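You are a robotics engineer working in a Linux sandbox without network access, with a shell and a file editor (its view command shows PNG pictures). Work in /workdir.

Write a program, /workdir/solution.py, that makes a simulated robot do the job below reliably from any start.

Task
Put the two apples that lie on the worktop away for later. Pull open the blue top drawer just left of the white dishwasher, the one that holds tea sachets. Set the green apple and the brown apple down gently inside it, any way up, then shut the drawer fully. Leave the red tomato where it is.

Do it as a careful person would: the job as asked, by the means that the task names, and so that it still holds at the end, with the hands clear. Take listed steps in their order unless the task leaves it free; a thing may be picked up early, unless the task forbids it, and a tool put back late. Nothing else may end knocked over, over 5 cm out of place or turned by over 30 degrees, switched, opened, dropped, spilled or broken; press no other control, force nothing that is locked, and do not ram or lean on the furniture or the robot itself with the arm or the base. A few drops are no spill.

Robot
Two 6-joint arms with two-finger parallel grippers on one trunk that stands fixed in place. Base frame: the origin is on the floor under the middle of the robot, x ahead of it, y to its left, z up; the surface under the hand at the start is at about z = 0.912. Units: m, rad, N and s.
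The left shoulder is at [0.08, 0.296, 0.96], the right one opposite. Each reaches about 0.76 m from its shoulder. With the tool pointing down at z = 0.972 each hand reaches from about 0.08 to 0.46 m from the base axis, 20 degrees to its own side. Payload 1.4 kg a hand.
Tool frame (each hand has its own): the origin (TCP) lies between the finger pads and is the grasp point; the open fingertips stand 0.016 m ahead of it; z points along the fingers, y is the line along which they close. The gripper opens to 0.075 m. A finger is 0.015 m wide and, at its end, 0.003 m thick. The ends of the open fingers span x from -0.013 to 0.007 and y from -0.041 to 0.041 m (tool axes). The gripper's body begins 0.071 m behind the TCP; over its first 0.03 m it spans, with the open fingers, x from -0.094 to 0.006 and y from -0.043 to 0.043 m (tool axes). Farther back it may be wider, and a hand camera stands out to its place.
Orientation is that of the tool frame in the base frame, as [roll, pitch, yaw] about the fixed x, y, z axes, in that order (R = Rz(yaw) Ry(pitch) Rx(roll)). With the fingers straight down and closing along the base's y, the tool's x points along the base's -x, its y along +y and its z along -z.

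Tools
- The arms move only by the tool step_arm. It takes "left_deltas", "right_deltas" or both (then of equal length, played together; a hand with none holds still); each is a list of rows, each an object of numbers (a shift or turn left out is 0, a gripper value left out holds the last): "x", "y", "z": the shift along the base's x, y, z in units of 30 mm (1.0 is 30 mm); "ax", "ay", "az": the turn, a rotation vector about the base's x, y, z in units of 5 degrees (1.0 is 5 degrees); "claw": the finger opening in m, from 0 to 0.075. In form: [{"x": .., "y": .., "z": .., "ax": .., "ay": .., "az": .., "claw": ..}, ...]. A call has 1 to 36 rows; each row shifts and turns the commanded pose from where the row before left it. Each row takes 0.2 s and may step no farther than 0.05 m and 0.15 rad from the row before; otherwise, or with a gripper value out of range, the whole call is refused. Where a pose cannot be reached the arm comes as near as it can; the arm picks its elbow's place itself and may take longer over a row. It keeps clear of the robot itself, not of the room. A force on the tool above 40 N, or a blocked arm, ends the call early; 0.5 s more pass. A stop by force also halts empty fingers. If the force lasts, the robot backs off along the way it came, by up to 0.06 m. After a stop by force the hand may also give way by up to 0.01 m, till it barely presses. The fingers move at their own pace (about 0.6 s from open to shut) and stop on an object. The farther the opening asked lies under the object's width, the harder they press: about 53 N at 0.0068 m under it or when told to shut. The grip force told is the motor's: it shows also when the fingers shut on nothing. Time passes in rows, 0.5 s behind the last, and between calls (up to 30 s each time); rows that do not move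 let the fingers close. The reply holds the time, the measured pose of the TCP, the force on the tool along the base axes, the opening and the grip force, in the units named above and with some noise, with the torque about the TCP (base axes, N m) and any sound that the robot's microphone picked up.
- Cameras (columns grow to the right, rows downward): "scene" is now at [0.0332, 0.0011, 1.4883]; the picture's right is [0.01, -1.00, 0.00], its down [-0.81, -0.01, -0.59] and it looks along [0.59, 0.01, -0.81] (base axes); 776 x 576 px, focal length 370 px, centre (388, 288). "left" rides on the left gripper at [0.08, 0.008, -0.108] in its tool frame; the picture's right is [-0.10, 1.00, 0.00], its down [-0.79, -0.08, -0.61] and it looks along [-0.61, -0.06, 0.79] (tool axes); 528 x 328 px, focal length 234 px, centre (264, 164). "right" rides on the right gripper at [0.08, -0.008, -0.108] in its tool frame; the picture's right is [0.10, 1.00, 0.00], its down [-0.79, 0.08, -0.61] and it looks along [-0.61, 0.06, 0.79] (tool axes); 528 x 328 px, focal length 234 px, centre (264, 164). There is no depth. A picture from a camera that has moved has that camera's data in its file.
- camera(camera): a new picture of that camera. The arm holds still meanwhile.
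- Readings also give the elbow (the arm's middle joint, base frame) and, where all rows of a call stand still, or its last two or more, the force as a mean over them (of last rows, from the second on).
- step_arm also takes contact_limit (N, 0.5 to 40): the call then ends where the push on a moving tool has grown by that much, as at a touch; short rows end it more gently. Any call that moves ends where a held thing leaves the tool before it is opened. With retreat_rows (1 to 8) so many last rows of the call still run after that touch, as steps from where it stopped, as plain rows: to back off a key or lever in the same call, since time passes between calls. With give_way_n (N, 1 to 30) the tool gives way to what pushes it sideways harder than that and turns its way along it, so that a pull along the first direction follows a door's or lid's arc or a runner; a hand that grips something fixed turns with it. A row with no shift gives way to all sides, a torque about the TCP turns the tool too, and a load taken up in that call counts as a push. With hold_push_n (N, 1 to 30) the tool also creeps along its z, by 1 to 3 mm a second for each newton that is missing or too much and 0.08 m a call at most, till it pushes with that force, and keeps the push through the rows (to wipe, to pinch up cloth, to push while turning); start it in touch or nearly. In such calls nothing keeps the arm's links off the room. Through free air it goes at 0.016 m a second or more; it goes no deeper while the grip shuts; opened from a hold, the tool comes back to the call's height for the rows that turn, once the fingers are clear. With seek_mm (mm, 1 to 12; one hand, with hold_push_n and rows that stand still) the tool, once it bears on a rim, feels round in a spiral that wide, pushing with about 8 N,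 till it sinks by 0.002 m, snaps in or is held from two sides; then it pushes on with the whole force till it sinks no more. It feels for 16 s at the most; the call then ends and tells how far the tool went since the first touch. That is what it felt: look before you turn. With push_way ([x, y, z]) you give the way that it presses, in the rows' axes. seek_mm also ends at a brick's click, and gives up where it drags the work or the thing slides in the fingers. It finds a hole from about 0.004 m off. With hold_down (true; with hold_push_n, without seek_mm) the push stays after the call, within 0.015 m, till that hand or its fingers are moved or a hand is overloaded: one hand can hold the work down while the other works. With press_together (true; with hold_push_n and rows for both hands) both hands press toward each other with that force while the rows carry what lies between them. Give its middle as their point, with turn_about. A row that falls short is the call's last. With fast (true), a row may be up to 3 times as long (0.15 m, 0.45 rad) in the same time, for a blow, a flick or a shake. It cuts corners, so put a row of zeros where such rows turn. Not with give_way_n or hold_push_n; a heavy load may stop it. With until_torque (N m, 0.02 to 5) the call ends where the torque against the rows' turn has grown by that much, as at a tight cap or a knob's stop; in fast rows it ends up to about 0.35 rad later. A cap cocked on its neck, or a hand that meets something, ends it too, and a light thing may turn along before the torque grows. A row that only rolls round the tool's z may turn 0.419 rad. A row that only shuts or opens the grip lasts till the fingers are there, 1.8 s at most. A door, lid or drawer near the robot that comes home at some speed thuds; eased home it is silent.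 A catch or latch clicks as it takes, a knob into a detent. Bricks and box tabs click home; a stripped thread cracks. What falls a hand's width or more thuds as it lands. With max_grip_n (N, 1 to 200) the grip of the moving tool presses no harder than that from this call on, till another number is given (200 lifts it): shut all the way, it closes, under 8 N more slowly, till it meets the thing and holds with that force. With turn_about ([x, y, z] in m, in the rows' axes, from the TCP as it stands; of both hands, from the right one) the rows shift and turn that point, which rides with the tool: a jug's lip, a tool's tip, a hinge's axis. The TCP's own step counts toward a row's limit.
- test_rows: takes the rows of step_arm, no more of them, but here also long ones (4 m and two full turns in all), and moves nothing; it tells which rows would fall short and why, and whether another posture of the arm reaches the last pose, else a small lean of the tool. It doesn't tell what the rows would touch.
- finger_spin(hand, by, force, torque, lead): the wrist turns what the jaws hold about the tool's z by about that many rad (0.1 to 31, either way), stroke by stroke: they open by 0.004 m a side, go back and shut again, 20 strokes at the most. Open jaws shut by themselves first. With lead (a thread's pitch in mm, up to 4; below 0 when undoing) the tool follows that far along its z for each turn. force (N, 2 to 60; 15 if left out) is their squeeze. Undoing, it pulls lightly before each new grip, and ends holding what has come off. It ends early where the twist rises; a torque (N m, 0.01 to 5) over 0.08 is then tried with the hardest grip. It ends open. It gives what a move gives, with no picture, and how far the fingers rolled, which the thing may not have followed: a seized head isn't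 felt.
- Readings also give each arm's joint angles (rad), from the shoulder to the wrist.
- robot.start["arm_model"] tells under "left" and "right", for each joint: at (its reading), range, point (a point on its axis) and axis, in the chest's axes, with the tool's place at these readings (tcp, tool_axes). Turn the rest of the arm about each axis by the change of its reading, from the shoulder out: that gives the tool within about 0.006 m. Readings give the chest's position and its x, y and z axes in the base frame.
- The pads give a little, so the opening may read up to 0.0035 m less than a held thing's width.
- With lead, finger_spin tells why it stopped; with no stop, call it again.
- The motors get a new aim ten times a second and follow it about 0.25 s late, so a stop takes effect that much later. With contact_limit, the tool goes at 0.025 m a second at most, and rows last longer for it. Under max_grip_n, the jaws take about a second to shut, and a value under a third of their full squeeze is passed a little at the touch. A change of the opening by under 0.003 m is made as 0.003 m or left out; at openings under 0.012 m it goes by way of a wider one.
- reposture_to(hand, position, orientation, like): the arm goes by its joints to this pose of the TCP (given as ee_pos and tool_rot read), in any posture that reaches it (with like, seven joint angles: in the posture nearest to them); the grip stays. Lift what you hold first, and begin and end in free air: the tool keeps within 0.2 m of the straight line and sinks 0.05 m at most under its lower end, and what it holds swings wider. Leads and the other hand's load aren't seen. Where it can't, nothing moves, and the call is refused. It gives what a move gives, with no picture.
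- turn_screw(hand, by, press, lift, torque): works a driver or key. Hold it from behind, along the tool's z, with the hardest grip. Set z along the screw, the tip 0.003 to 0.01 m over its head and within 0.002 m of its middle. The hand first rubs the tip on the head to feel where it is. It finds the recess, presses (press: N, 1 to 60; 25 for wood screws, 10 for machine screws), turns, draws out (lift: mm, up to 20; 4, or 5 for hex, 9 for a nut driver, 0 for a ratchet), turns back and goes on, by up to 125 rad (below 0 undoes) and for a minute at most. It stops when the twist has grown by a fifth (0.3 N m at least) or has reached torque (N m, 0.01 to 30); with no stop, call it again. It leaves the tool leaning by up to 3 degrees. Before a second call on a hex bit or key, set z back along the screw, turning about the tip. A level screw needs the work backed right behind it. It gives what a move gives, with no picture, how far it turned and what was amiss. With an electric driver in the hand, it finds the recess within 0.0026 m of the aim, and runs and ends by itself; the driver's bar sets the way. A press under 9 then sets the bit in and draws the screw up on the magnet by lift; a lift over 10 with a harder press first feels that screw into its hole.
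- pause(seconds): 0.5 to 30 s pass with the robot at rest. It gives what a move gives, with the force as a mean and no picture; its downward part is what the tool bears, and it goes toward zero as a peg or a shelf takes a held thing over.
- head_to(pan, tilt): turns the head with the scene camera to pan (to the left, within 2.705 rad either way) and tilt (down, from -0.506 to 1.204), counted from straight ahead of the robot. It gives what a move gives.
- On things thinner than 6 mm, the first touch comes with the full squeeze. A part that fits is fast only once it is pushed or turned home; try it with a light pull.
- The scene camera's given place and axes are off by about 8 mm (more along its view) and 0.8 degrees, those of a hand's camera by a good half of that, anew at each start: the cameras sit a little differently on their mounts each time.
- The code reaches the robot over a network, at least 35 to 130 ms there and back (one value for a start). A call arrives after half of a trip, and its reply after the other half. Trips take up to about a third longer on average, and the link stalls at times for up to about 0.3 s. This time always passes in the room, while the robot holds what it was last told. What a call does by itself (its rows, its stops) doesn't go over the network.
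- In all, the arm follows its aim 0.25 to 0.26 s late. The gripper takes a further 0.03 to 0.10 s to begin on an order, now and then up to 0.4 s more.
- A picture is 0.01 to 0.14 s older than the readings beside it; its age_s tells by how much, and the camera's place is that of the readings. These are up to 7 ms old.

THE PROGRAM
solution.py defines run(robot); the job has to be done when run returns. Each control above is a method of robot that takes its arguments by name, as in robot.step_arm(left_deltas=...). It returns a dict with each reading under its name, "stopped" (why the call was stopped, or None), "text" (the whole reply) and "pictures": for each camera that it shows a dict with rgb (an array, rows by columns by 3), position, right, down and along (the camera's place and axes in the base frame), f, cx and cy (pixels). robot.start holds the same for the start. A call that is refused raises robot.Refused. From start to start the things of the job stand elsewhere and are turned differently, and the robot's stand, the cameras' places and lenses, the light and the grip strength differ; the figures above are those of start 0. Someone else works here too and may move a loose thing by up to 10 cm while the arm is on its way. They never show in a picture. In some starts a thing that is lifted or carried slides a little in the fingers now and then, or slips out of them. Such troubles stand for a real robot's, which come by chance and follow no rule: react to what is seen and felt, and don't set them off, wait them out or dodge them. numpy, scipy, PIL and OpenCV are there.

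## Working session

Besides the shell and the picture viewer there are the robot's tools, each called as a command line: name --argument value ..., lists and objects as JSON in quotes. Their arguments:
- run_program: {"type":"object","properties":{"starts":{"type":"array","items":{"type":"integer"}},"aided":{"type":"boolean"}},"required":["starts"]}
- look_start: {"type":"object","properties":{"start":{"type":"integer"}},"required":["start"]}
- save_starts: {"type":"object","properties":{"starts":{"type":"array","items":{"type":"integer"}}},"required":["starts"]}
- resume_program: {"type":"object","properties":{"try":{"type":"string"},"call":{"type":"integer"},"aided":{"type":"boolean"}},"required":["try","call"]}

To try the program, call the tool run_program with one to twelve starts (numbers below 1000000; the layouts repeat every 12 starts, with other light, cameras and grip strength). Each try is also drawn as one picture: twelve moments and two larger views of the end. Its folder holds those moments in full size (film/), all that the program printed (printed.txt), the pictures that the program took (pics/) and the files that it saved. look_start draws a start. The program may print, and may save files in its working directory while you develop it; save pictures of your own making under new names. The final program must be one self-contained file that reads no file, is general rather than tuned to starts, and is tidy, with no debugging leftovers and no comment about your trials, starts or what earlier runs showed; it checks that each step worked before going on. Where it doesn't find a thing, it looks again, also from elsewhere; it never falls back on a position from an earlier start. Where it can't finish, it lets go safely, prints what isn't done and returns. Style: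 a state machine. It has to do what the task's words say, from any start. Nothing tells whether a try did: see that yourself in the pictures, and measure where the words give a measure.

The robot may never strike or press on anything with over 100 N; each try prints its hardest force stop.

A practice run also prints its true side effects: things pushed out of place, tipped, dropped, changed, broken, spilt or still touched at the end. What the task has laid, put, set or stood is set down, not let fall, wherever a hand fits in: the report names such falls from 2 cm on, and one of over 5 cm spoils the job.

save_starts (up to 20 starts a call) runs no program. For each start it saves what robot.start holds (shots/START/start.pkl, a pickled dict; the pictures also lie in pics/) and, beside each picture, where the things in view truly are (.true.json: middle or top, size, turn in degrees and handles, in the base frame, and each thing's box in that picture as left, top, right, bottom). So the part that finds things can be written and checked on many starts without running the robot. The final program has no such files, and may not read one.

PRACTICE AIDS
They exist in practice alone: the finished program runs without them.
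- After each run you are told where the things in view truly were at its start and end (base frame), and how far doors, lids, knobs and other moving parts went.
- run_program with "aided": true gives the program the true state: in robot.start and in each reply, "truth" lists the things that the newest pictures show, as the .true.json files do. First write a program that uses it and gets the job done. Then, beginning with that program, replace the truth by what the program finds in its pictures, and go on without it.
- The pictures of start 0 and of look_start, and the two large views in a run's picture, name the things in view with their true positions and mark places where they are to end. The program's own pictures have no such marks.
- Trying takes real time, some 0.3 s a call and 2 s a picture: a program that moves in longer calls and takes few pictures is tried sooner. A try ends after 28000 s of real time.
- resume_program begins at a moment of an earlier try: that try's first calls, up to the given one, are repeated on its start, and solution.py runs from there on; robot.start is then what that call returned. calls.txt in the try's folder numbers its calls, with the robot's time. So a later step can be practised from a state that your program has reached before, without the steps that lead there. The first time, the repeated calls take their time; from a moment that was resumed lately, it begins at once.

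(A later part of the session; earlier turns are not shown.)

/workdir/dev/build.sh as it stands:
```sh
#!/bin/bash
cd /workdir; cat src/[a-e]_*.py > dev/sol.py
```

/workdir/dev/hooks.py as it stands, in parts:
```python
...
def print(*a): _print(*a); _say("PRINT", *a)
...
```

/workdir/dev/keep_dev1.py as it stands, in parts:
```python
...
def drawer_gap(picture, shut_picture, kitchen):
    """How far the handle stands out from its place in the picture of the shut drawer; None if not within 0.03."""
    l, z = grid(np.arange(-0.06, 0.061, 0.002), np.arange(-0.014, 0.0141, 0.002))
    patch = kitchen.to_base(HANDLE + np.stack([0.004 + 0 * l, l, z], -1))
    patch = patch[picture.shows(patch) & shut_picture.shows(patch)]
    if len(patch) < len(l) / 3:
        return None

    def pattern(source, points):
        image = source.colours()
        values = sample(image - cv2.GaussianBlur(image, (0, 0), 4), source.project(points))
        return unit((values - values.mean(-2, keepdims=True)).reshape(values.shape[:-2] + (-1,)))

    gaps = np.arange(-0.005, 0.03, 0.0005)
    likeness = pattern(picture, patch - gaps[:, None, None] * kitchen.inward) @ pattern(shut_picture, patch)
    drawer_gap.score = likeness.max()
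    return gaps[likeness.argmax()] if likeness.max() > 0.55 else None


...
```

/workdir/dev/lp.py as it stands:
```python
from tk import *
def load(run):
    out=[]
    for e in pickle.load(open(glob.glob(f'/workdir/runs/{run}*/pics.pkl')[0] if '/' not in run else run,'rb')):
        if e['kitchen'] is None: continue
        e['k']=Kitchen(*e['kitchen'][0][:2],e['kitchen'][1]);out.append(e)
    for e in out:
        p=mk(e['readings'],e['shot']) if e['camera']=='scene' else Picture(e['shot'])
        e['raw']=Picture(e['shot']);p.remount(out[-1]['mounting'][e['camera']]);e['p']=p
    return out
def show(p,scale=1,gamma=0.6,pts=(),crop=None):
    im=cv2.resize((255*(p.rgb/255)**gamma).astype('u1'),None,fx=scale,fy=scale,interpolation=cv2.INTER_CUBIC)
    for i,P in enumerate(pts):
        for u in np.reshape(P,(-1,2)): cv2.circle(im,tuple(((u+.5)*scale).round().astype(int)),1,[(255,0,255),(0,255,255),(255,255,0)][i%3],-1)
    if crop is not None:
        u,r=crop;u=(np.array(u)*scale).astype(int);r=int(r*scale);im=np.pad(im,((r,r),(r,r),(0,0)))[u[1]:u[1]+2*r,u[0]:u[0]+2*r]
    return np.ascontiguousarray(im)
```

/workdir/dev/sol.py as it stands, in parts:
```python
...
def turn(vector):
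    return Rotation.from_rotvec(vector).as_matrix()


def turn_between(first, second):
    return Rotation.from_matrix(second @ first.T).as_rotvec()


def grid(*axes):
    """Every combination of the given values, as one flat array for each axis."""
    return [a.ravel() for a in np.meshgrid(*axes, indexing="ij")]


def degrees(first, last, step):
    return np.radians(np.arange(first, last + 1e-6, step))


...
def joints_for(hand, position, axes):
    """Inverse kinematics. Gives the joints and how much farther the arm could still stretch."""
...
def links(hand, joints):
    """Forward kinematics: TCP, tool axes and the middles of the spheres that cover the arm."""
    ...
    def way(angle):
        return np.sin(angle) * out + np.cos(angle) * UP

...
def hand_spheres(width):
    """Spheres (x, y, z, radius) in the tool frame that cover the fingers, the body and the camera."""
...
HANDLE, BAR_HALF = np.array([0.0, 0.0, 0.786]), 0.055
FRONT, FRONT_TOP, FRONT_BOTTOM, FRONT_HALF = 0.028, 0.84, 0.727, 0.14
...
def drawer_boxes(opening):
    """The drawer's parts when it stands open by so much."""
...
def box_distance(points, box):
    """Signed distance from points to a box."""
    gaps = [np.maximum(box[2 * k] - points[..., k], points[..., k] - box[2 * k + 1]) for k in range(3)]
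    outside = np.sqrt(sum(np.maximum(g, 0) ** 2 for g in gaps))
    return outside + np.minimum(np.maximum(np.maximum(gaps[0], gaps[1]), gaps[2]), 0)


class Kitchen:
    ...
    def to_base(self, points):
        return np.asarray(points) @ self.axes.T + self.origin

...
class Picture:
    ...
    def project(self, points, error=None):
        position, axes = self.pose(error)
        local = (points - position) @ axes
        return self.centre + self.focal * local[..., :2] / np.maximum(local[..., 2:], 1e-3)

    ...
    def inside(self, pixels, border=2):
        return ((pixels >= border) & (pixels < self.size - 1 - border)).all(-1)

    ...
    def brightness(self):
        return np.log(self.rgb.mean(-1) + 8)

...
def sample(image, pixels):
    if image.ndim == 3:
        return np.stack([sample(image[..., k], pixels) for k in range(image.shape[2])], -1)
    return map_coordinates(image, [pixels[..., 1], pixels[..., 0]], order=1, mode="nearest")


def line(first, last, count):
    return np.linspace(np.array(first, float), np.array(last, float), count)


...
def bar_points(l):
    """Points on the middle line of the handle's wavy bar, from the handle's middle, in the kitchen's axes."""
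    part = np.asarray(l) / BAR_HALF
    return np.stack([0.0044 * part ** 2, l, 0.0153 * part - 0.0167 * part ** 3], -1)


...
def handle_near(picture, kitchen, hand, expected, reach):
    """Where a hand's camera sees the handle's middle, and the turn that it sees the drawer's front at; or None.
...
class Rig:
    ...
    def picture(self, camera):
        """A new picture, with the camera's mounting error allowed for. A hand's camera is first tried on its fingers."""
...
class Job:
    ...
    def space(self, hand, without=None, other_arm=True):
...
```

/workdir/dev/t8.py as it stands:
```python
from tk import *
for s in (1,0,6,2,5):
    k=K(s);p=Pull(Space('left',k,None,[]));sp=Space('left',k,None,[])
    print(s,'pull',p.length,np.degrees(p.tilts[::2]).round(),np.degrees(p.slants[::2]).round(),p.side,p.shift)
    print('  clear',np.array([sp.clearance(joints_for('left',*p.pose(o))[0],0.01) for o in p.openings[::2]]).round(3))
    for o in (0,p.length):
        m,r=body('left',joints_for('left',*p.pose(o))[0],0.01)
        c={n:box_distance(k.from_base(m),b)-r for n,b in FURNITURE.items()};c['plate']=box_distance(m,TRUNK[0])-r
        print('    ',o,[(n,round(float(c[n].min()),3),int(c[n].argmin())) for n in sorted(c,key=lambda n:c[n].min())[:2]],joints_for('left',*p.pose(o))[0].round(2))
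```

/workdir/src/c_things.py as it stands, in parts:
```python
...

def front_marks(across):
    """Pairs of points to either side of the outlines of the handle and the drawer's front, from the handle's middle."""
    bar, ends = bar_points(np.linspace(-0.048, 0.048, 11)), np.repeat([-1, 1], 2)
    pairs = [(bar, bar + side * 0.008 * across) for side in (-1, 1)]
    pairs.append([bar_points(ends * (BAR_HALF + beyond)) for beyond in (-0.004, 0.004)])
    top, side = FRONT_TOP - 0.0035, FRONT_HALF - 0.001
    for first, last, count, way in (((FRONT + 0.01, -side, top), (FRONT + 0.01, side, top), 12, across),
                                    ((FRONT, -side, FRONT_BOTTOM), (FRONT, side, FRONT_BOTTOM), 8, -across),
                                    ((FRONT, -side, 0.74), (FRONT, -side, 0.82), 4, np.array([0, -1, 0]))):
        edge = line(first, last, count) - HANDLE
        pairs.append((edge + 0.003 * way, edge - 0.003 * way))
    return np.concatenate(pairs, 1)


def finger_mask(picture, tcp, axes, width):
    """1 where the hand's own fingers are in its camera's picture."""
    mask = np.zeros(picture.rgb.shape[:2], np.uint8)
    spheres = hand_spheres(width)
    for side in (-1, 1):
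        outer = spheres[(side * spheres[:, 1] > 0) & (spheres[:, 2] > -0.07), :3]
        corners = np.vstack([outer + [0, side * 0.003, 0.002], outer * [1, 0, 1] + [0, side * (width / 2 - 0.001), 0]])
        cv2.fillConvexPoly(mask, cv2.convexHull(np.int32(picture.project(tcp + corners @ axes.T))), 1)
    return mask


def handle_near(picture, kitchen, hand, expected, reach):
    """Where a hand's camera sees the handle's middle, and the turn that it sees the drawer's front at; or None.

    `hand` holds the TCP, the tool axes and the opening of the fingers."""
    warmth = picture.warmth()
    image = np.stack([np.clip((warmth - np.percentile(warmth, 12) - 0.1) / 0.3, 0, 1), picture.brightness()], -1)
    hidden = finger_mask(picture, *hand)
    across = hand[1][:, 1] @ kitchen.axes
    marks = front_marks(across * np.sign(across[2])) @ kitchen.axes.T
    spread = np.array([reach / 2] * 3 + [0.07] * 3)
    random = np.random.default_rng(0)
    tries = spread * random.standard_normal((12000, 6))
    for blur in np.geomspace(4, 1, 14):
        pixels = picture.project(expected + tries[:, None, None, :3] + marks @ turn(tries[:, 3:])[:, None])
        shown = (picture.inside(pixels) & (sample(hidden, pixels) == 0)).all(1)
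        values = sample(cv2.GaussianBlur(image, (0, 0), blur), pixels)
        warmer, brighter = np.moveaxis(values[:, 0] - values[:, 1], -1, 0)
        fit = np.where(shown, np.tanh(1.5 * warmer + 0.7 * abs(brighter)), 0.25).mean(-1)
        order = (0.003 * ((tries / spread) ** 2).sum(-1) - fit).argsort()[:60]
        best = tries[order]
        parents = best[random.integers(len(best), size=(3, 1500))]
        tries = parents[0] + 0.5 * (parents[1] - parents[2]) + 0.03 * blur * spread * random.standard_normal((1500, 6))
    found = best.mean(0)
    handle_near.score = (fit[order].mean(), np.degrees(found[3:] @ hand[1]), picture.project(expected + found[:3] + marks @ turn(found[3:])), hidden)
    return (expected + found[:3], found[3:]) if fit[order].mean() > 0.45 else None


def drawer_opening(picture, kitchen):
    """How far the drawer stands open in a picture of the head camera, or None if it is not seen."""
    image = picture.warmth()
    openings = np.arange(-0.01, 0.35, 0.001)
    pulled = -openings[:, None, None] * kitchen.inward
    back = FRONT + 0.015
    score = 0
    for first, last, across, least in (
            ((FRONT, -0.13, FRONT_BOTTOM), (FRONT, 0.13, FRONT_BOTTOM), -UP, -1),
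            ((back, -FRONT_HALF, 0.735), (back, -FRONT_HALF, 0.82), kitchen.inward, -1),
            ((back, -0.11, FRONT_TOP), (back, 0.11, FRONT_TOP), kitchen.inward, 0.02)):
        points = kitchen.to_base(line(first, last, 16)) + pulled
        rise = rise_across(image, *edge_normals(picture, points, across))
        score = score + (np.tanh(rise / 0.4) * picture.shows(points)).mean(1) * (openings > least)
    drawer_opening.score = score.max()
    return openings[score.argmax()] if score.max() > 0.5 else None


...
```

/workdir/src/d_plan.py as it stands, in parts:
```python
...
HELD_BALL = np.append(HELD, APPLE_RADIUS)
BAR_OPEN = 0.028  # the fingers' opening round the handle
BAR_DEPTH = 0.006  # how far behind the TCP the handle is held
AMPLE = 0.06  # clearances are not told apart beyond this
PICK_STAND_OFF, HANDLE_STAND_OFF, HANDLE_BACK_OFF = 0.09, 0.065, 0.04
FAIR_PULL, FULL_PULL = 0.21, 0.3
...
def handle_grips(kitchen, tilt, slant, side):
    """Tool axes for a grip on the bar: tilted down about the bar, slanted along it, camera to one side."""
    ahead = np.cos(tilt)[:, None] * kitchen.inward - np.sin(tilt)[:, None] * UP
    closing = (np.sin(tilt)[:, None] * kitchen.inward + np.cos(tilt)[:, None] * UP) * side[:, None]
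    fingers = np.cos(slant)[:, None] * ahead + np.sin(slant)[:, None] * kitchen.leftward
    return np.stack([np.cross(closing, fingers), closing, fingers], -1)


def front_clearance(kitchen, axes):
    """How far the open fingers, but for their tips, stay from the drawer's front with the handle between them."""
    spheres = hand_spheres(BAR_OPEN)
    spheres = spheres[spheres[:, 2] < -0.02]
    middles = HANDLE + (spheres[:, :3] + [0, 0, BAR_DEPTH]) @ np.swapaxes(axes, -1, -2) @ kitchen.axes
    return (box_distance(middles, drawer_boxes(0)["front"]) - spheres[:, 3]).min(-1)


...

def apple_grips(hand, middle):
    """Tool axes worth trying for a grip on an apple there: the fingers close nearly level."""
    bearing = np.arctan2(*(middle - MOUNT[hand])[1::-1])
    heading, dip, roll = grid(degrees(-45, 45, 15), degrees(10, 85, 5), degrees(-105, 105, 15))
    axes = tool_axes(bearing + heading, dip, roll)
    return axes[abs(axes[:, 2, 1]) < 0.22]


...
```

```bash
cd /workdir; python3 - <<'E'
s=open('src/d_plan.py').read()
old=s[s.index("def front_clearance"):s.index("def apple_grips")]
new='''def clear_of_front(kitchen, tilt, slant, side, width):
    """Whether fingers round the handle keep off the drawer's front, but for their tips, if turned a little too far."""
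    spheres = hand_spheres(width)
    spheres = spheres[spheres[:, 2] < -0.02]
    axes = handle_grips(kitchen, tilt + 0.04, slant + 0.06 * side, side)
    middles = HANDLE + (spheres[:, :3] + [0, 0, BAR_DEPTH]) @ np.swapaxes(axes, -1, -2) @ kitchen.axes
    return (box_distance(middles, drawer_boxes(0)["front"]) > spheres[:, 3]).all(-1)


class Pull:
    """How far one hand can pull the drawer, where it holds the bar, and how its wrist turns on the way."""

    def __init__(self, space):
        kitchen = space.kitchen
        options = np.array(grid(degrees(20, 75, 5), degrees(-35, 40, 5), [1, -1], [-0.012, 0.012]))
        tilt, slant, side, shift = options[:, clear_of_front(kitchen, *options[:3], BAR_WIDTH)]
        axes, holds = handle_grips(kitchen, tilt, slant, side), HANDLE + bar_points(shift)
        openings = np.arange(0, FULL_PULL + 0.001, 0.01)
        change = np.hypot(tilt - tilt[:, None], slant - slant[:, None])
        same = (side == side[:, None]) & (shift == shift[:, None])
        turning = np.where(same & (change < 0.1), 0.3 * change, np.inf)
        askance = 1 - np.cos(tilt) * np.cos(0.45 - side * slant)
        total, sources, ends = None, [], []
        for opening in openings:
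            tcp = kitchen.to_base(holds) - opening * kitchen.inward + BAR_DEPTH * axes[..., 2]
            merit = space.merit(tcp, axes, [0], BAR_WIDTH)
            cost = np.where(merit > 0.012, 15 * (0.04 - merit) ** 2, np.inf)
            back = HANDLE_STAND_OFF if total is None else HANDLE_BACK_OFF
            free = space.merit(tcp, axes, [0, -back * axes[..., 2]], BAR_OPEN)
            free = np.where(free > 0.008, 0.04 - free, np.inf)
            if total is None:
                total = cost + free + np.where(clear_of_front(kitchen, tilt, slant, side, BAR_OPEN), 0.05 * askance, np.inf)
            else:
                sources.append((total + turning).argmin(1))
                total = (total + turning).min(1) + cost
            ends.append(total + free - 2 * opening - 8 * min(opening, FAIR_PULL))
        last, grip = np.unravel_index(np.argmin(ends), np.shape(ends))
        grips = [grip]
        for source in sources[:last][::-1]:
            grips.insert(0, source[grips[0]])
        self.hand, self.kitchen, self.hold, self.length = space.hand, kitchen, holds[grip], openings[last]
        self.openings, self.tilts, self.slants, self.side = openings[:last + 1], tilt[grips], slant[grips], side[grip]

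    def pose(self, opening):
        """The TCP and the tool axes of the hand on the handle."""
        tilt, slant = (np.interp([opening], self.openings, angles) for angles in (self.tilts, self.slants))
        axes = handle_grips(self.kitchen, tilt, slant, np.array([self.side]))[0]
        return self.kitchen.to_base(self.hold - [opening, 0, 0]) + BAR_DEPTH * axes[:, 2], axes


'''
s=s.replace(old,new).replace("BAR_OPEN = 0.028  # the fingers' opening round the handle","BAR_WIDTH, BAR_OPEN = 0.009, 0.028  # the fingers' opening on the handle, and round it")
s=s.replace("0.09, 0.065, 0.04","0.09, 0.08, 0.04")
open('src/d_plan.py','w').write(s)
E
cd dev; ./build.sh; sed -i 's/p.side,p.shift/p.side,p.hold/; s/p.tilts\[::2\]/p.tilts[::3]/; s/p.slants\[::2\]/p.slants[::3]/' t8.py t5.py; time python3 t8.py
```

```text
1 pull 0.3 [45. 45. 45. 45. 45. 45. 45. 45. 45. 45. 45.] [35. 35. 35. 35. 35. 35. 35. 35. 40. 40. 40.] -1.0 [ 0.0002 -0.012   0.7828]
  clear [0.017 0.035 0.054 0.06  0.06  0.06  0.06  0.06  0.057 0.05  0.044 0.045 0.033 0.022 0.022 0.022]
     0 [('dishwasher', 0.017, 74), ('frame', 0.025, 15)] [-0.54  1.07  1.37 -0.17  0.43 -1.38]
     0.3 [('pantry', 0.022, 48), ('pantry handle', 0.024, 4)] [-0.29  0.56  2.79 -1.17  0.31 -1.21]
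0 pull 0.3 [40. 40. 40. 40. 40. 40. 40. 40. 40. 40. 40.] [35. 35. 35. 35. 35. 35. 35. 35. 40. 40. 40.] -1.0 [ 0.0002 -0.012   0.7828]
  clear [0.019 0.037 0.056 0.06  0.06  0.06  0.06  0.06  0.06  0.06  0.052 0.042 0.03  0.022 0.022 0.022]
     0 [('dishwasher', 0.019, 74), ('frame', 0.024, 15)] [-0.44  1.11  1.35 -0.3   0.34 -1.34]
     0.3 [('pantry', 0.022, 48), ('pantry handle', 0.03, 4)] [-0.09  0.66  2.7  -1.27  0.12 -1.14]
6 pull 0.29 [30. 30. 30. 30. 30. 30. 30. 30. 30. 30.] [30. 30. 30. 30. 30. 30. 30. 35. 35. 35.] 1.0 [ 0.0002 -0.012   0.7828]
  clear [0.022 0.041 0.055 0.06  0.06  0.06  0.06  0.06  0.06  0.05  0.041 0.029 0.024 0.024 0.024]
     0 [('frame', 0.022, 14), ('dishwasher', 0.031, 59)] [-0.59  1.44  0.87 -0.26  0.35  1.68]
     0.29 [('pantry', 0.024, 74), ('plate', 0.059, 9)] [-0.43  0.92  2.47 -1.37  0.3   1.75]
2 pull 0.3 [35. 35. 35. 35. 35. 35. 35. 35. 35. 35. 35.] [35. 35. 35. 35. 35. 35. 35. 35. 40. 40. 40.] -1.0 [ 0.0002 -0.012   0.7828]
  clear [0.02  0.039 0.058 0.06  0.06  0.06  0.06  0.06  0.06  0.06  0.049 0.04  0.028 0.022 0.022 0.022]
     0 [('dishwasher', 0.02, 74), ('frame', 0.024, 15)] [-0.39  1.38  0.83 -0.14  0.27 -1.34]
     0.3 [('pantry', 0.022, 48), ('pantry handle', 0.057, 4)] [-0.05  0.77  2.43 -1.17  0.06 -1.18]
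5 pull 0.22 [55. 55. 55. 55. 65. 70. 70. 70.] [-10. -10. -10. -10. -10. -10. -10. -10.] -1.0 [0.0002 0.012  0.7892]
  clear [0.015 0.034 0.049 0.06  0.06  0.043 0.045 0.038 0.024 0.015 0.014 0.014]
     0 [('worktop', 0.015, 57), ('frame', 0.026, 13)] [ 0.85  0.65  2.    0.21 -0.57 -0.75]
     0.22 [('plate', 0.014, 74), ('pantry', 0.015, 4)] [ 1.37  0.44  2.25  0.56 -0.37 -0.15]
real	0m7.538s
user	0m7.504s
sys	0m0.108s
```

```bash
cd /workdir/dev; cat > jo.py <<'E'
from lp import *
H=[e for e in load('015') if e['camera']=='left']+[e for e in pickle.load(open('hp.pkl','rb')) if e['run']=='012_start1' and e['n'] in (14,27)]
obs=[]
for e in H:
    p,k=e['p'],e['k'];hp=pose(e['readings'],'left')+(e['readings']['left_width'],);ex=k.to_base(HANDLE)
    o=handle_near(p,k,hp,ex,0.04);R=turn(-o[1]);T=ex+R@(hp[0]-o[0]);A=R@hp[1];q=joints_for('left',*hp[:2])[0]
    print(e['n'],'true-read',((T-hp[0])@k.axes*1000).round(),'dq',np.degrees(joints_for('left',T,A)[0]-q).round(1),'q',q.round(2))
    obs.append((q,T,A))
def res(d):
    out=[]
    for q,T,A in obs:
        t,a,_=links('left',q+d[:6]);out.append(np.concatenate([(t+d[6:]-T)/0.003,turn_between(a,A)/0.03]))
    return np.array(out)
r=least_squares(lambda d:np.concatenate([res(d).ravel(),d[:6]/0.06,d[6:]/0.004]),np.zeros(9),loss='soft_l1');print(np.degrees(r.x[:6]).round(1),r.x[6:]);print((res(r.x)*[3,3,3,1.7,1.7,1.7]).round())
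E
python3 jo.py; cat e.py
```

```text
12 true-read [-13.  25. -27.] dq [  4.3   4.5   6.3 -17.8  -7.1  -3.4] q [-0.93  0.83  2.01 -0.79  0.73  1.49]
14 true-read [  4.  16. -26.] dq [  2.2   6.7  -1.9 -10.9  -2.3  -4.9] q [-0.83  1.    1.8  -0.79  0.65  1.56]
16 true-read [  5.  18. -31.] dq [  3.    9.8  -5.1 -11.9  -4.5  -4.9] q [-0.9   1.12  1.94 -1.28  0.72  1.55]
18 true-read [ -4.  21. -14.] dq [ 3.7 -0.2  1.1 -0.4 -5.6 -2.5] q [-0.92  0.64  1.83 -0.03  0.62  1.45]
20 true-read [-10.  15. -27.] dq [  2.2   2.6   8.2 -18.2  -2.4  -3.5] q [-0.74  0.8   1.66 -0.14  0.4   1.6 ]
22 true-read [-23.  10. -28.] dq [  2.4  -5.3  18.2 -19.1  -3.3  -2.7] q [-0.65  0.68  1.39  0.54  0.11  1.7 ]
24 true-read [-21.  10. -39.] dq [  2.3   5.2  10.5 -21.9  -1.8  -3.2] q [-0.48  0.51  2.01 -0.21 -0.24  1.76]
26 true-read [ -5.  16. -48.] dq [  3.2  16.6  -3.7 -19.7  -4.1  -5. ] q [-0.59  0.75  2.31 -1.18 -0.01  1.65]
28 true-read [  1.  19. -34.] dq [  2.5  11.6  -4.8 -13.5  -2.4  -4.5] q [-0.59  0.95  1.99 -1.03 -0.01  1.64]
14 true-read [ -1.  -2. -36.] dq [ -0.2   6.5   7.8 -22.7   0.2  -5.1] q [-0.6   0.83  1.65 -0.2   0.48 -1.43]
27 true-read [ -3.   4. -38.] dq [  0.6   6.5   6.5 -19.9  -0.3  -3. ] q [-0.6   0.83  1.66 -0.21  0.47 -1.42]
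[ 1.6 -9.5  2.9  1.4 -1.8 -4.1] [ 0.0016  0.0047 -0.0916]
[[ -0. -14. -10.  -2.   0.  -2.]
 [ -2.   2.  -3.  -2.  -0.   0.]
 [ -2.  -4.  -0.  -2.  -1.  -1.]
 [ -9.   2. -25.   4.   6.  -1.]
 [ -0.  -0.  -2.  -1.  -2.  -0.]
 [  4.  -1.  -2.  -1.  -1.  -1.]
 [  4.  -4.   3.   0.  -1.   0.]
 [ -4.  -1.  11.  -2.  -1.  -0.]
 [ -5.  -1.   7.  -1.  -1.   1.]
 [ 10.  14.  16.  -2.  -3.   0.]
 [  7.   8.  19.   1.  -2.  -0.]]
import re,glob,sys,numpy as np
np.set_printoptions(precision=0,suppress=True)
for d in sorted(sum([glob.glob(f'/workdir/runs/{a}*') for a in sys.argv[1:]],[])):
    L=open(d+'/log.txt').read().split('\n');o=[]
    for i,l in enumerate(L):
        if re.match(r'\d+ pick camera',l) and 'apple_near ((' in L[i+2]:
            T=[eval(b) for a,b in re.findall(r"\('(green|russe)\w', (\[.*?\])\)",l)]
            s=np.array(eval(re.search(r'\[.*?\]',L[i+2])[0]))
            if T: e=min((s-np.array(t)-[0,0,0.004] for t in T),key=np.linalg.norm);o.append(l.split()[3][0]+str(e*1000))
    print(d[-10:],*o)
```

```bash
cd /workdir; sed -i 's/marks @ turn(tries\[:, 3:\])/marks @ turn(-tries[:, 3:])/; s/marks @ turn(found\[3:\])/marks @ turn(-found[3:])/' src/c_things.py; cd dev; ./build.sh; python3 jo.py; python3 e.py 008 009 012
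```

```text
12 true-read [  1.  14. -17.] dq [ 1.1  3.5 -4.1  5.9  2.3  5.9] q [-0.93  0.83  2.01 -0.79  0.73  1.49]
14 true-read [  3.  17. -17.] dq [ 2.   2.6 -3.5  5.8 -0.8  7.1] q [-0.83  1.    1.8  -0.79  0.65  1.56]
16 true-read [  4.  18. -17.] dq [ 2.1  1.3 -3.2  8.4 -0.1  5.9] q [-0.9   1.12  1.94 -1.28  0.72  1.55]
18 true-read [-10.  15. -34.] dq [  1.    4.7   6.6 -14.7   2.4   7.2] q [-0.92  0.64  1.83 -0.03  0.62  1.45]
20 true-read [ -5.   5. -25.] dq [-1.1  5.3  1.6 -8.5  7.   4.8] q [-0.74  0.8   1.66 -0.14  0.4   1.6 ]
22 true-read [ -4.   7. -13.] dq [ 0.1  4.3 -6.2  7.9  2.5  4.5] q [-0.65  0.68  1.39  0.54  0.11  1.7 ]
24 true-read [-10.  19. -13.] dq [ 3.   1.7 -4.5  9.9 -1.5  6.8] q [-0.48  0.51  2.01 -0.21 -0.24  1.76]
26 true-read [  1.  15. -20.] dq [ 1.8  0.7 -3.3  9.2 -0.1  6.2] q [-0.59  0.75  2.31 -1.18 -0.01  1.65]
28 true-read [ -2.  23. -21.] dq [ 3.   1.  -3.6  9.2 -2.2  6.4] q [-0.59  0.95  1.99 -1.03 -0.01  1.64]
14 true-read [ -4.   1. -23.] dq [-0.1  4.2 -9.5 14.   0.6  5.1] q [-0.6   0.83  1.65 -0.2   0.48 -1.43]
27 true-read [-19.  26.   4.] dq [  5.6  -2.8  10.  -15.4 -10.1  11.1] q [-0.6   0.83  1.66 -0.21  0.47 -1.42]
[ 1.7  1.7 -2.2  5.5 -0.4  5.6] [ 0.0019  0.0003 -0.001 ]
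[[  2.   1.   2.   1.  -1.   2.]
 [ -3.   2.   0.   1.  -0.  -1.]
 [ -3.  -1.  -1.   2.   1.   1.]
 [  6.  -5.  23.  -4.  -7.   0.]
 [  8.   8.  10.  -1.  -8.   3.]
 [  1.   9.   0.   2.  -0.   1.]
 [ -2.  -7.  -3.   1.   2.  -0.]
 [ -1.   0.  -1.   1.   1.   0.]
 [ -5.  -5.  -1.   1.   2.  -1.]
 [  3.  17.   0.   2.   3.  -1.]
 [ -3. -11. -27.  -7.  -8.  -7.]]
008_start0
09_start11 r[ 2. -1. 14.] r[ 2. -1. 12.] r[ 1. -0. 10.] r[1. 1. 9.] r[ 1. -2.  7.] r[ 6. -6.  2.]
009_start2 r[ 2.  1. -3.] r[ 5. -1. -2.] r[ 8.  1. -4.] l[2. 0. 7.] l[2. 3. 7.] l[4. 3. 6.] r[ 7.  1. -7.] r[ 8.  0. -6.] r[ 6. -1. -4.] l[ 4. -1.  8.] l[10. -0.  8.] l[10. -0.  9.]
009_start5 l[ 7. -6. -5.] l[ 4. -6. -2.] l[ 4. -6. -2.] l[ 7. -7.  2.] l[ 5. -6.  2.] l[ 2. -6.  3.]
009_start6 r[  6.  -3. -11.] r[  5.  -2. -10.] r[ 4. -1. -8.] r[ 5. -2. -9.] r[  7.  -3. -11.] r[ 2.  2. -5.] r[ 3.  2. -5.]
012_start1
012_start3 r[-0.  3. -4.] r[ 0.  2. -3.] r[ 1.  2. -4.] r[ 6.  1. -5.] r[ 5. -1. -3.] r[ 6. -1. -4.]
012_start4 r[ 4.  2. -3.] r[ 6.  0. -4.] r[ 6.  0. -5.] r[ 6. -3. -4.] r[ 5. -3. -4.] r[ 6. -4. -7.]
012_start7
012_start8 r[3. 1. 6.] r[ 4. -2.  4.] r[ 2. -2.  2.] r[ 3. -5.  2.] r[ 2. -6.  2.] r[ 1. -7.  1.]
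012_start9
```

```bash
cd /workdir/runs; for r in 012_start3 012_start4 012_start8; do grep -A1 -E "check_neighbours.* camera" $r/log.txt | grep -v "^--" | sed -E "s/\('toaste[^)]*\),? ?//; s/'tomato.*//; s/ +/ /g" | cut -c1-200; done; grep -E "apple_near" 012_start4/log.txt | cut -c1-150
```

```text
35 note_other_fruit<check_neighbours<pick camera scene [('greeni', [0.07, -0.331, 0.94]), ('russet', [0.154, -0.433, 0.94])]
 fruit_on_worktop {'green apple': ([ 0.0688, -0.3311, 0.9441]), 'brown apple': ([ 0.155 , -0.4361, 0.9439])} 0.4s
69 note_other_fruit<check_neighbours<pick camera scene [('greeni', [-0.071, -0.035, 0.779]), ('russet', [0.154, -0.433, 0.94])]
 fruit_on_worktop {'brown apple': ([ 0.1552, -0.4352, 0.9439])} 0.4s
41 note_other_fruit<check_neighbours<pick camera scene [('greeni', [0.144, -0.348, 0.94])]
 fruit_on_worktop {'green apple': ([ 0.1471, -0.3489, 0.944 ])} 0.4s
74 note_other_fruit<check_neighbours<pick camera scene [('greeni', [-0.065, -0.038, 0.779]), ('russet', [0.096, -0.612, 0.94])]
 fruit_on_worktop {} 0.4s
35 note_other_fruit<check_neighbours<pick camera scene [('greeni', [0.215, -0.341, 0.94])]
 fruit_on_worktop {'green apple': ([ 0.2172, -0.3434, 0.944 ])} 0.4s
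67 note_other_fruit<check_neighbours<pick camera scene [('greeni', [-0.07, -0.041, 0.779]), ('russet', [0.109, -0.65, 0.94])]
 fruit_on_worktop {} 0.3s
    apple_near (None, None, ((0.6013448), (0.23636363636363636))) 0.1s
    apple_near (([ 0.1483, -0.3461,  0.9406]), ([-0.0021,  0.0016,  0.0917]), ((1.0), (0.9285714285714286))) 0.1s
    apple_near (([ 0.15  , -0.3478,  0.9398]), ([-0.0045, -0.001 ,  0.0438]), ((1.0), (0.8545454545454545))) 0.1s
    apple_near (([ 0.1504, -0.3479,  0.939 ]), ([-0.004 , -0.0006,  0.022 ]), ((1.0), (0.8333333333333334))) 0.1s
    apple_near (([ 0.1023, -0.6145,  0.9396]), ([-0.0067,  0.0043,  0.0932]), ((0.887518), (0.9285714285714286))) 0.1s
    apple_near (([ 0.1006, -0.6145,  0.9397]), ([-0.0019, -0.0004,  0.0437]), ((0.922146), (0.8545454545454545))) 0.1s
    apple_near (([ 0.1025, -0.6164,  0.9374]), ([-0.0058, -0.0001,  0.024 ]), ((0.9444445), (0.8333333333333334))) 0.1s
```

```bash
cd /workdir; python3 - <<'E'
s=open('src/c_things.py').read()
old=s[s.index("def handle_near"):s.index("def drawer_opening")]
new='''def front_seen(picture, kitchen, hand, handle, seed=0):
    """The shift and the turn about `handle` that bring the drawer's front to where a hand's camera sees it, or None.

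    `hand` holds the TCP, the tool axes and the opening of the fingers. The search takes the arm's readings to be
    off mostly by a turn of the wrist."""
    warmth = picture.warmth()
    image = np.stack([np.clip((warmth - np.percentile(warmth, 12) - 0.1) / 0.3, 0, 1), picture.brightness()], -1)
    hidden = finger_mask(picture, *hand)
    tcp, (_, closing, ahead) = hand[0], hand[1].T
    marks = front_marks(np.sign(closing[2]) * closing @ kitchen.axes) @ kitchen.axes.T
    spread = np.diag([0.009] * 3 + [0.06] * 3)
    spread[3:, :3] = np.cross(spread[3:, 3:], handle - tcp + 0.24 * ahead)
    random = np.random.default_rng(seed)
    tries = 1.2 * random.standard_normal((12000, 6))
    for blur in np.geomspace(4, 1, 20):
        shifts, turns = np.hsplit(tries @ spread, 2)
        pixels = picture.project(handle + shifts[:, None, None] + marks @ turn(-turns)[:, None])
        shown = (picture.inside(pixels) & (sample(hidden, pixels) == 0)).all(1)
        values = sample(cv2.GaussianBlur(image, (0, 0), blur), pixels)
        warmer, brighter = np.moveaxis(values[:, 0] - values[:, 1], -1, 0)
        fit = np.where(shown, np.tanh(1.5 * warmer + 0.7 * abs(brighter)), 0.25).mean(-1)
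        order = (0.003 * (tries ** 2).sum(-1) - fit).argsort()[:int(40 * blur)]
        best = tries[order]
        parents = best[random.integers(len(best), size=(3, 1500))]
        tries = parents[0] + 0.5 * (parents[1] - parents[2]) + 0.02 * blur * random.standard_normal((1500, 6))
    front_seen.score = fit[order].mean()
    return np.split(best.mean(0) @ spread, 2) if fit[order].mean() > 0.58 else None


'''
s=s.replace(old,new)
open('src/c_things.py','w').write(s)
E
cd dev; ./build.sh; cat > hf.py <<'E'
from lp import *
H=pickle.load(open('hp.pkl','rb'))+[dict(e,run='015') for e in load('015') if e['camera']=='left'];ims=[];cnt={}
for e in H:
    p,k=e['p'],e['k'];hp=pose(e['readings'],'left')+(e['readings']['left_width'],);ex=k.to_base(HANDLE-[e['opening'],0,0])
    key=(e['run'],e['opening']>0.05);cnt[key]=cnt.get(key,0)+1
    if cnt[key]>(1 if e['run'] not in ('015','012_start1') else 7): continue
    t=time.time();O=[];S=[]
    for seed in range(3):
        o=front_seen(p,k,hp,ex,seed);S.append(front_seen.score)
        O.append(np.full(6,np.nan) if o is None else np.concatenate([o[0]@hp[1]*1000,np.degrees(o[1]@hp[1])]))
    print(e['run'],e['n'],round(e['opening'],2),np.round(S,2),np.median(O,0).round(),'ptp',np.ptp(O,0).round(),round((time.time()-t)/3,1))
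E
python3 hf.py
```

```text
008_start0 13 0.0 [0.77 0.77 0.77] [-7.  9.  7. -2. -1.  1.] ptp [0. 0. 0. 0. 0. 0.] 1.8
009_start11 15 -0.0 [0.78 0.78 0.78] [-4. -8. 18.  1. -1.  1.] ptp [0. 0. 0. 0. 0. 0.] 1.6
009_start2 14 -0.0 [0.78 0.78 0.78] [-5. 11.  5. -2. -1.  2.] ptp [0. 0. 0. 0. 0. 0.] 1.7
009_start2 212 0.3 [0.65 0.65 0.65] [-2.  7.  0. -0. -1.  3.] ptp [0. 0. 0. 0. 0. 0.] 1.9
009_start5 14 -0.0 [0.73 0.73 0.73] [-6.  1.  1. -0. -0.  3.] ptp [0. 0. 0. 0. 0. 0.] 1.6
009_start5 106 0.21 [0.63 0.63 0.63] [-7.  6. -1. -2. -1.  1.] ptp [0. 0. 0. 0. 0. 0.] 1.7
009_start6 14 -0.0 [0.78 0.78 0.78] [-8.  4.  6. -0. -1.  0.] ptp [0. 0. 0. 0. 0. 0.] 1.2
012_start1 14 -0.0 [0.62 0.62 0.62] [-11. -24. -15.   7.  -1.  -9.] ptp [0. 0. 0. 0. 0. 0.] 1.0
012_start1 16 -0.0 [0.54 0.54 0.54] [nan nan nan nan nan nan] ptp [nan nan nan nan nan nan] 1.0
012_start1 27 -0.0 [0.61 0.61 0.61] [ -7. -27. -19.   5.  -1.  -6.] ptp [0. 0. 0. 0. 0. 0.] 1.0
012_start1 29 -0.0 [0.54 0.54 0.54] [nan nan nan nan nan nan] ptp [nan nan nan nan nan nan] 0.9
012_start1 41 -0.0 [0.55 0.62 0.62] [nan nan nan nan nan nan] ptp [nan nan nan nan nan nan] 1.1
012_start1 43 -0.0 [0.55 0.55 0.55] [nan nan nan nan nan nan] ptp [nan nan nan nan nan nan] 1.1
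012_start1 54 -0.0 [0.62 0.62 0.62] [-10. -26. -18.   6.  -2.  -7.] ptp [0. 0. 0. 0. 0. 0.] 0.9
012_start3 14 -0.0 [0.8 0.8 0.8] [-10.  -4.  10.   2.   2.  -3.] ptp [0. 0. 0. 0. 0. 0.] 1.1
012_start4 14 -0.0 [0.81 0.81 0.81] [-7. -8. 18.  2. -2. -4.] ptp [0. 0. 0. 0. 0. 0.] 1.0
012_start7 14 -0.0 [0.72 0.72 0.72] [-12.  17.  -1.  -3.  -2.   1.] ptp [0. 0. 0. 0. 0. 0.] 1.0
012_start8 14 -0.0 [0.77 0.77 0.77] [-9. -0. 11. -0. -2.  0.] ptp [0. 0. 0. 0. 0. 0.] 1.1
012_start9 14 -0.0 [0.74 0.74 0.74] [-10.  11.   3.  -3.  -2.  -2.] ptp [0. 0. 0. 0. 0. 0.] 1.0
015 12 -0.0 [0.82 0.82 0.82] [-15.  22. -13.  -4.  -3.  -9.] ptp [0. 0. 0. 0. 0. 0.] 1.0
015 14 -0.0 [0.81 0.81 0.81] [ -8.  19. -17.  -4.  -1.  -9.] ptp [0. 0. 0. 0. 0. 0.] 0.8
015 16 -0.0 [0.77 0.77 0.77] [-10.  23. -17.  -5.  -2.  -9.] ptp [0. 0. 0. 0. 0. 0.] 0.8
015 18 -0.0 [0.69 0.69 0.69] [-11.  23. -14.  -5.  -2.  -8.] ptp [0. 0. 0. 0. 0. 0.] 0.8
015 20 -0.0 [0.76 0.76 0.76] [-16.  19.  -9.  -5.  -2.  -7.] ptp [0. 0. 0. 0. 0. 0.] 0.8
015 22 -0.0 [0.62 0.62 0.62] [ -7.  22. -10.  -6.  -1.  -5.] ptp [0. 0. 0. 0. 0. 0.] 0.8
015 24 -0.0 [0.73 0.73 0.73] [-16.  30.   1.  -6.  -1.  -3.] ptp [0. 0. 0. 0. 0. 0.] 0.8
```

```bash
cd /workdir; python3 - <<'E'
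s=open('src/c_things.py').read()
old=s[s.index("def front_marks"):s.index("def finger_mask")]
new='''def front_marks(across):
    """Pairs of points astride the outlines of the handle and the drawer's front, counted from the handle's middle.

    Also gives which pairs belong to the bar, to the front's top and to its other edges, as weights."""
    bar, ends = bar_points(np.linspace(-0.048, 0.048, 11)), np.repeat([-1, 1], 2)
    pairs = [(bar, bar + side * 0.008 * across) for side in (-1, 1)]
    pairs.append([bar_points(ends * (BAR_HALF + beyond)) for beyond in (-0.004, 0.004)])
    top, side = FRONT_TOP - 0.0035, FRONT_HALF - 0.001
    for first, last, count, way in (((FRONT + 0.01, -0.1, top), (FRONT + 0.01, 0.1, top), 12, across),
                                    ((FRONT, -side, FRONT_BOTTOM), (FRONT, side, FRONT_BOTTOM), 8, -across),
                                    ((FRONT, -side, 0.74), (FRONT, -side, 0.82), 4, np.array([0, -1, 0]))):
        edge = line(first, last, count) - HANDLE
        pairs.append((edge + 0.003 * way, edge - 0.003 * way))
    parts = np.eye(3)[np.repeat([0, 0, 0, 1, 2, 2], [len(pair[0]) for pair in pairs])]
    return np.concatenate(pairs, 1), parts / parts.sum(0)


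'''
s=s.replace(old,new)
s=s.replace("    marks = front_marks(np.sign(closing[2]) * closing @ kitchen.axes) @ kitchen.axes.T\n","    marks, parts = front_marks(np.sign(closing[2]) * closing @ kitchen.axes)\n")
s=s.replace("marks @ turn(-turns)[:, None]","marks @ (kitchen.axes.T @ turn(-turns))[:, None]")
s=s.replace("        fit = np.where(shown, np.tanh(1.5 * warmer + 0.7 * abs(brighter)), 0.25).mean(-1)\n","        bar, top, rest = (np.where(shown, np.tanh(1.5 * warmer + 0.7 * abs(brighter)), 0.25) @ parts).T\n        fit = 0.4 * bar + 0.2 * top + 0.2 * rest + 0.2 * np.minimum(bar, top)\n")
s=s.replace("front_seen.score = fit[order].mean()","front_seen.score = np.round([x[order].mean() for x in (fit, bar, top, rest)], 2)").replace("> 0.58 else","> 0.55 else")
open('src/c_things.py','w').write(s)
E
cd dev; ./build.sh; sed -i 's/for seed in range(3)/for seed in range(2)/; s/np.round(S,2)/S[0],S[1][0]/' hf.py; python3 hf.py
```

```text
008_start0 13 0.0 [0.77 0.93 0.65 0.67] 0.77 [-8.  9.  7. -2. -1.  2.] ptp [0. 0. 0. 0. 0. 0.] 0.7
009_start11 15 -0.0 [0.77 0.95 0.69 0.59] 0.77 [-4. -8. 19.  1. -1.  1.] ptp [0. 0. 0. 0. 0. 0.] 0.5
009_start2 14 -0.0 [0.8  0.93 0.77 0.59] 0.8 [-9. 11.  8. -2. -1.  3.] ptp [0. 0. 0. 0. 0. 0.] 0.6
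009_start2 212 0.3 [0.69 0.8  0.74 0.36] 0.69 [-3.  7.  1. -0. -1.  4.] ptp [0. 0. 0. 0. 0. 0.] 0.4
009_start5 14 -0.0 [0.71 0.95 0.6  0.44] 0.71 [-5.  1. -0. -0. -0.  3.] ptp [0. 0. 0. 0. 0. 0.] 0.5
009_start5 106 0.21 [0.63 0.78 0.62 0.38] 0.63 [-6.  6. -3. -2. -2.  2.] ptp [0. 0. 0. 0. 0. 0.] 0.5
009_start6 14 -0.0 [0.79 0.95 0.72 0.6 ] 0.79 [-9.  4.  7. -0. -1.  0.] ptp [0. 0. 0. 0. 0. 0.] 0.4
012_start1 14 -0.0 [0.66 0.65 0.77 0.6 ] 0.67 [-11. -24. -15.   7.  -1.  -9.] ptp [0. 0. 0. 0. 0. 0.] 0.5
012_start1 16 -0.0 [0.44 0.83 0.14 0.24] 0.56 [nan nan nan nan nan nan] ptp [nan nan nan nan nan nan] 0.5
012_start1 27 -0.0 [0.63 0.6  0.78 0.6 ] 0.63 [ -7. -27. -19.   6.  -1.  -6.] ptp [0. 0. 0. 0. 0. 0.] 0.5
012_start1 29 -0.0 [0.55 0.53 0.79 0.37] 0.52 [nan nan nan nan nan nan] ptp [nan nan nan nan nan nan] 0.5
012_start1 41 -0.0 [0.64 0.6  0.79 0.6 ] 0.64 [ -9. -27. -19.   5.  -2.  -6.] ptp [0. 0. 0. 0. 0. 0.] 0.5
012_start1 43 -0.0 [0.45 0.86 0.14 0.24] 0.54 [nan nan nan nan nan nan] ptp [nan nan nan nan nan nan] 0.5
012_start1 54 -0.0 [0.64 0.6  0.78 0.6 ] 0.64 [-10. -26. -18.   6.  -2.  -7.] ptp [0. 0. 0. 0. 0. 0.] 0.5
012_start3 14 -0.0 [0.81 0.91 0.84 0.56] 0.81 [-9. -4.  9.  2.  2. -3.] ptp [0. 0. 0. 0. 0. 0.] 0.5
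012_start4 14 -0.0 [0.82 0.96 0.76 0.66] 0.82 [-7. -8. 17.  1. -1. -4.] ptp [0. 0. 0. 0. 0. 0.] 0.5
012_start7 14 -0.0 [0.76 0.78 0.77 0.7 ] 0.76 [-12.  17.  -0.  -3.  -2.   1.] ptp [0. 0. 0. 0. 0. 0.] 0.5
012_start8 14 -0.0 [0.77 0.95 0.69 0.56] 0.77 [-9. -0. 11. -0. -2.  0.] ptp [0. 0. 0. 0. 0. 0.] 0.5
012_start9 14 -0.0 [0.77 0.82 0.77 0.67] 0.77 [-10.  11.   3.  -3.  -2.  -2.] ptp [0. 0. 0. 0. 0. 0.] 0.4
015 12 -0.0 [0.82 0.94 0.73 0.78] 0.82 [-16.  23. -12.  -4.  -3.  -9.] ptp [1. 0. 1. 0. 0. 0.] 0.5
015 14 -0.0 [0.82 0.97 0.71 0.74] 0.82 [ -5.  19. -17.  -4.  -2.  -9.] ptp [0. 0. 0. 0. 0. 0.] 0.5
015 16 -0.0 [0.8  0.89 0.77 0.7 ] 0.8 [-10.  24. -18.  -5.  -2. -10.] ptp [0. 0. 0. 0. 0. 0.] 0.5
015 18 -0.0 [0.67 0.78 0.63 0.54] 0.67 [-10.  22. -17.  -4.  -2.  -8.] ptp [0. 0. 0. 0. 0. 0.] 0.5
015 20 -0.0 [0.74 0.95 0.58 0.66] 0.74 [-15.  19.  -9.  -5.  -2.  -7.] ptp [0. 0. 0. 0. 0. 0.] 0.5
015 22 -0.0 [0.65 0.7  0.67 0.52] 0.65 [ -8.  22. -11.  -5.  -1.  -5.] ptp [0. 0. 0. 0. 0. 0.] 0.5
015 24 -0.0 [0.74 0.85 0.69 0.64] 0.74 [-8. 29. -9. -6. -1. -3.] ptp [0. 0. 0. 0. 0. 0.] 0.5
```

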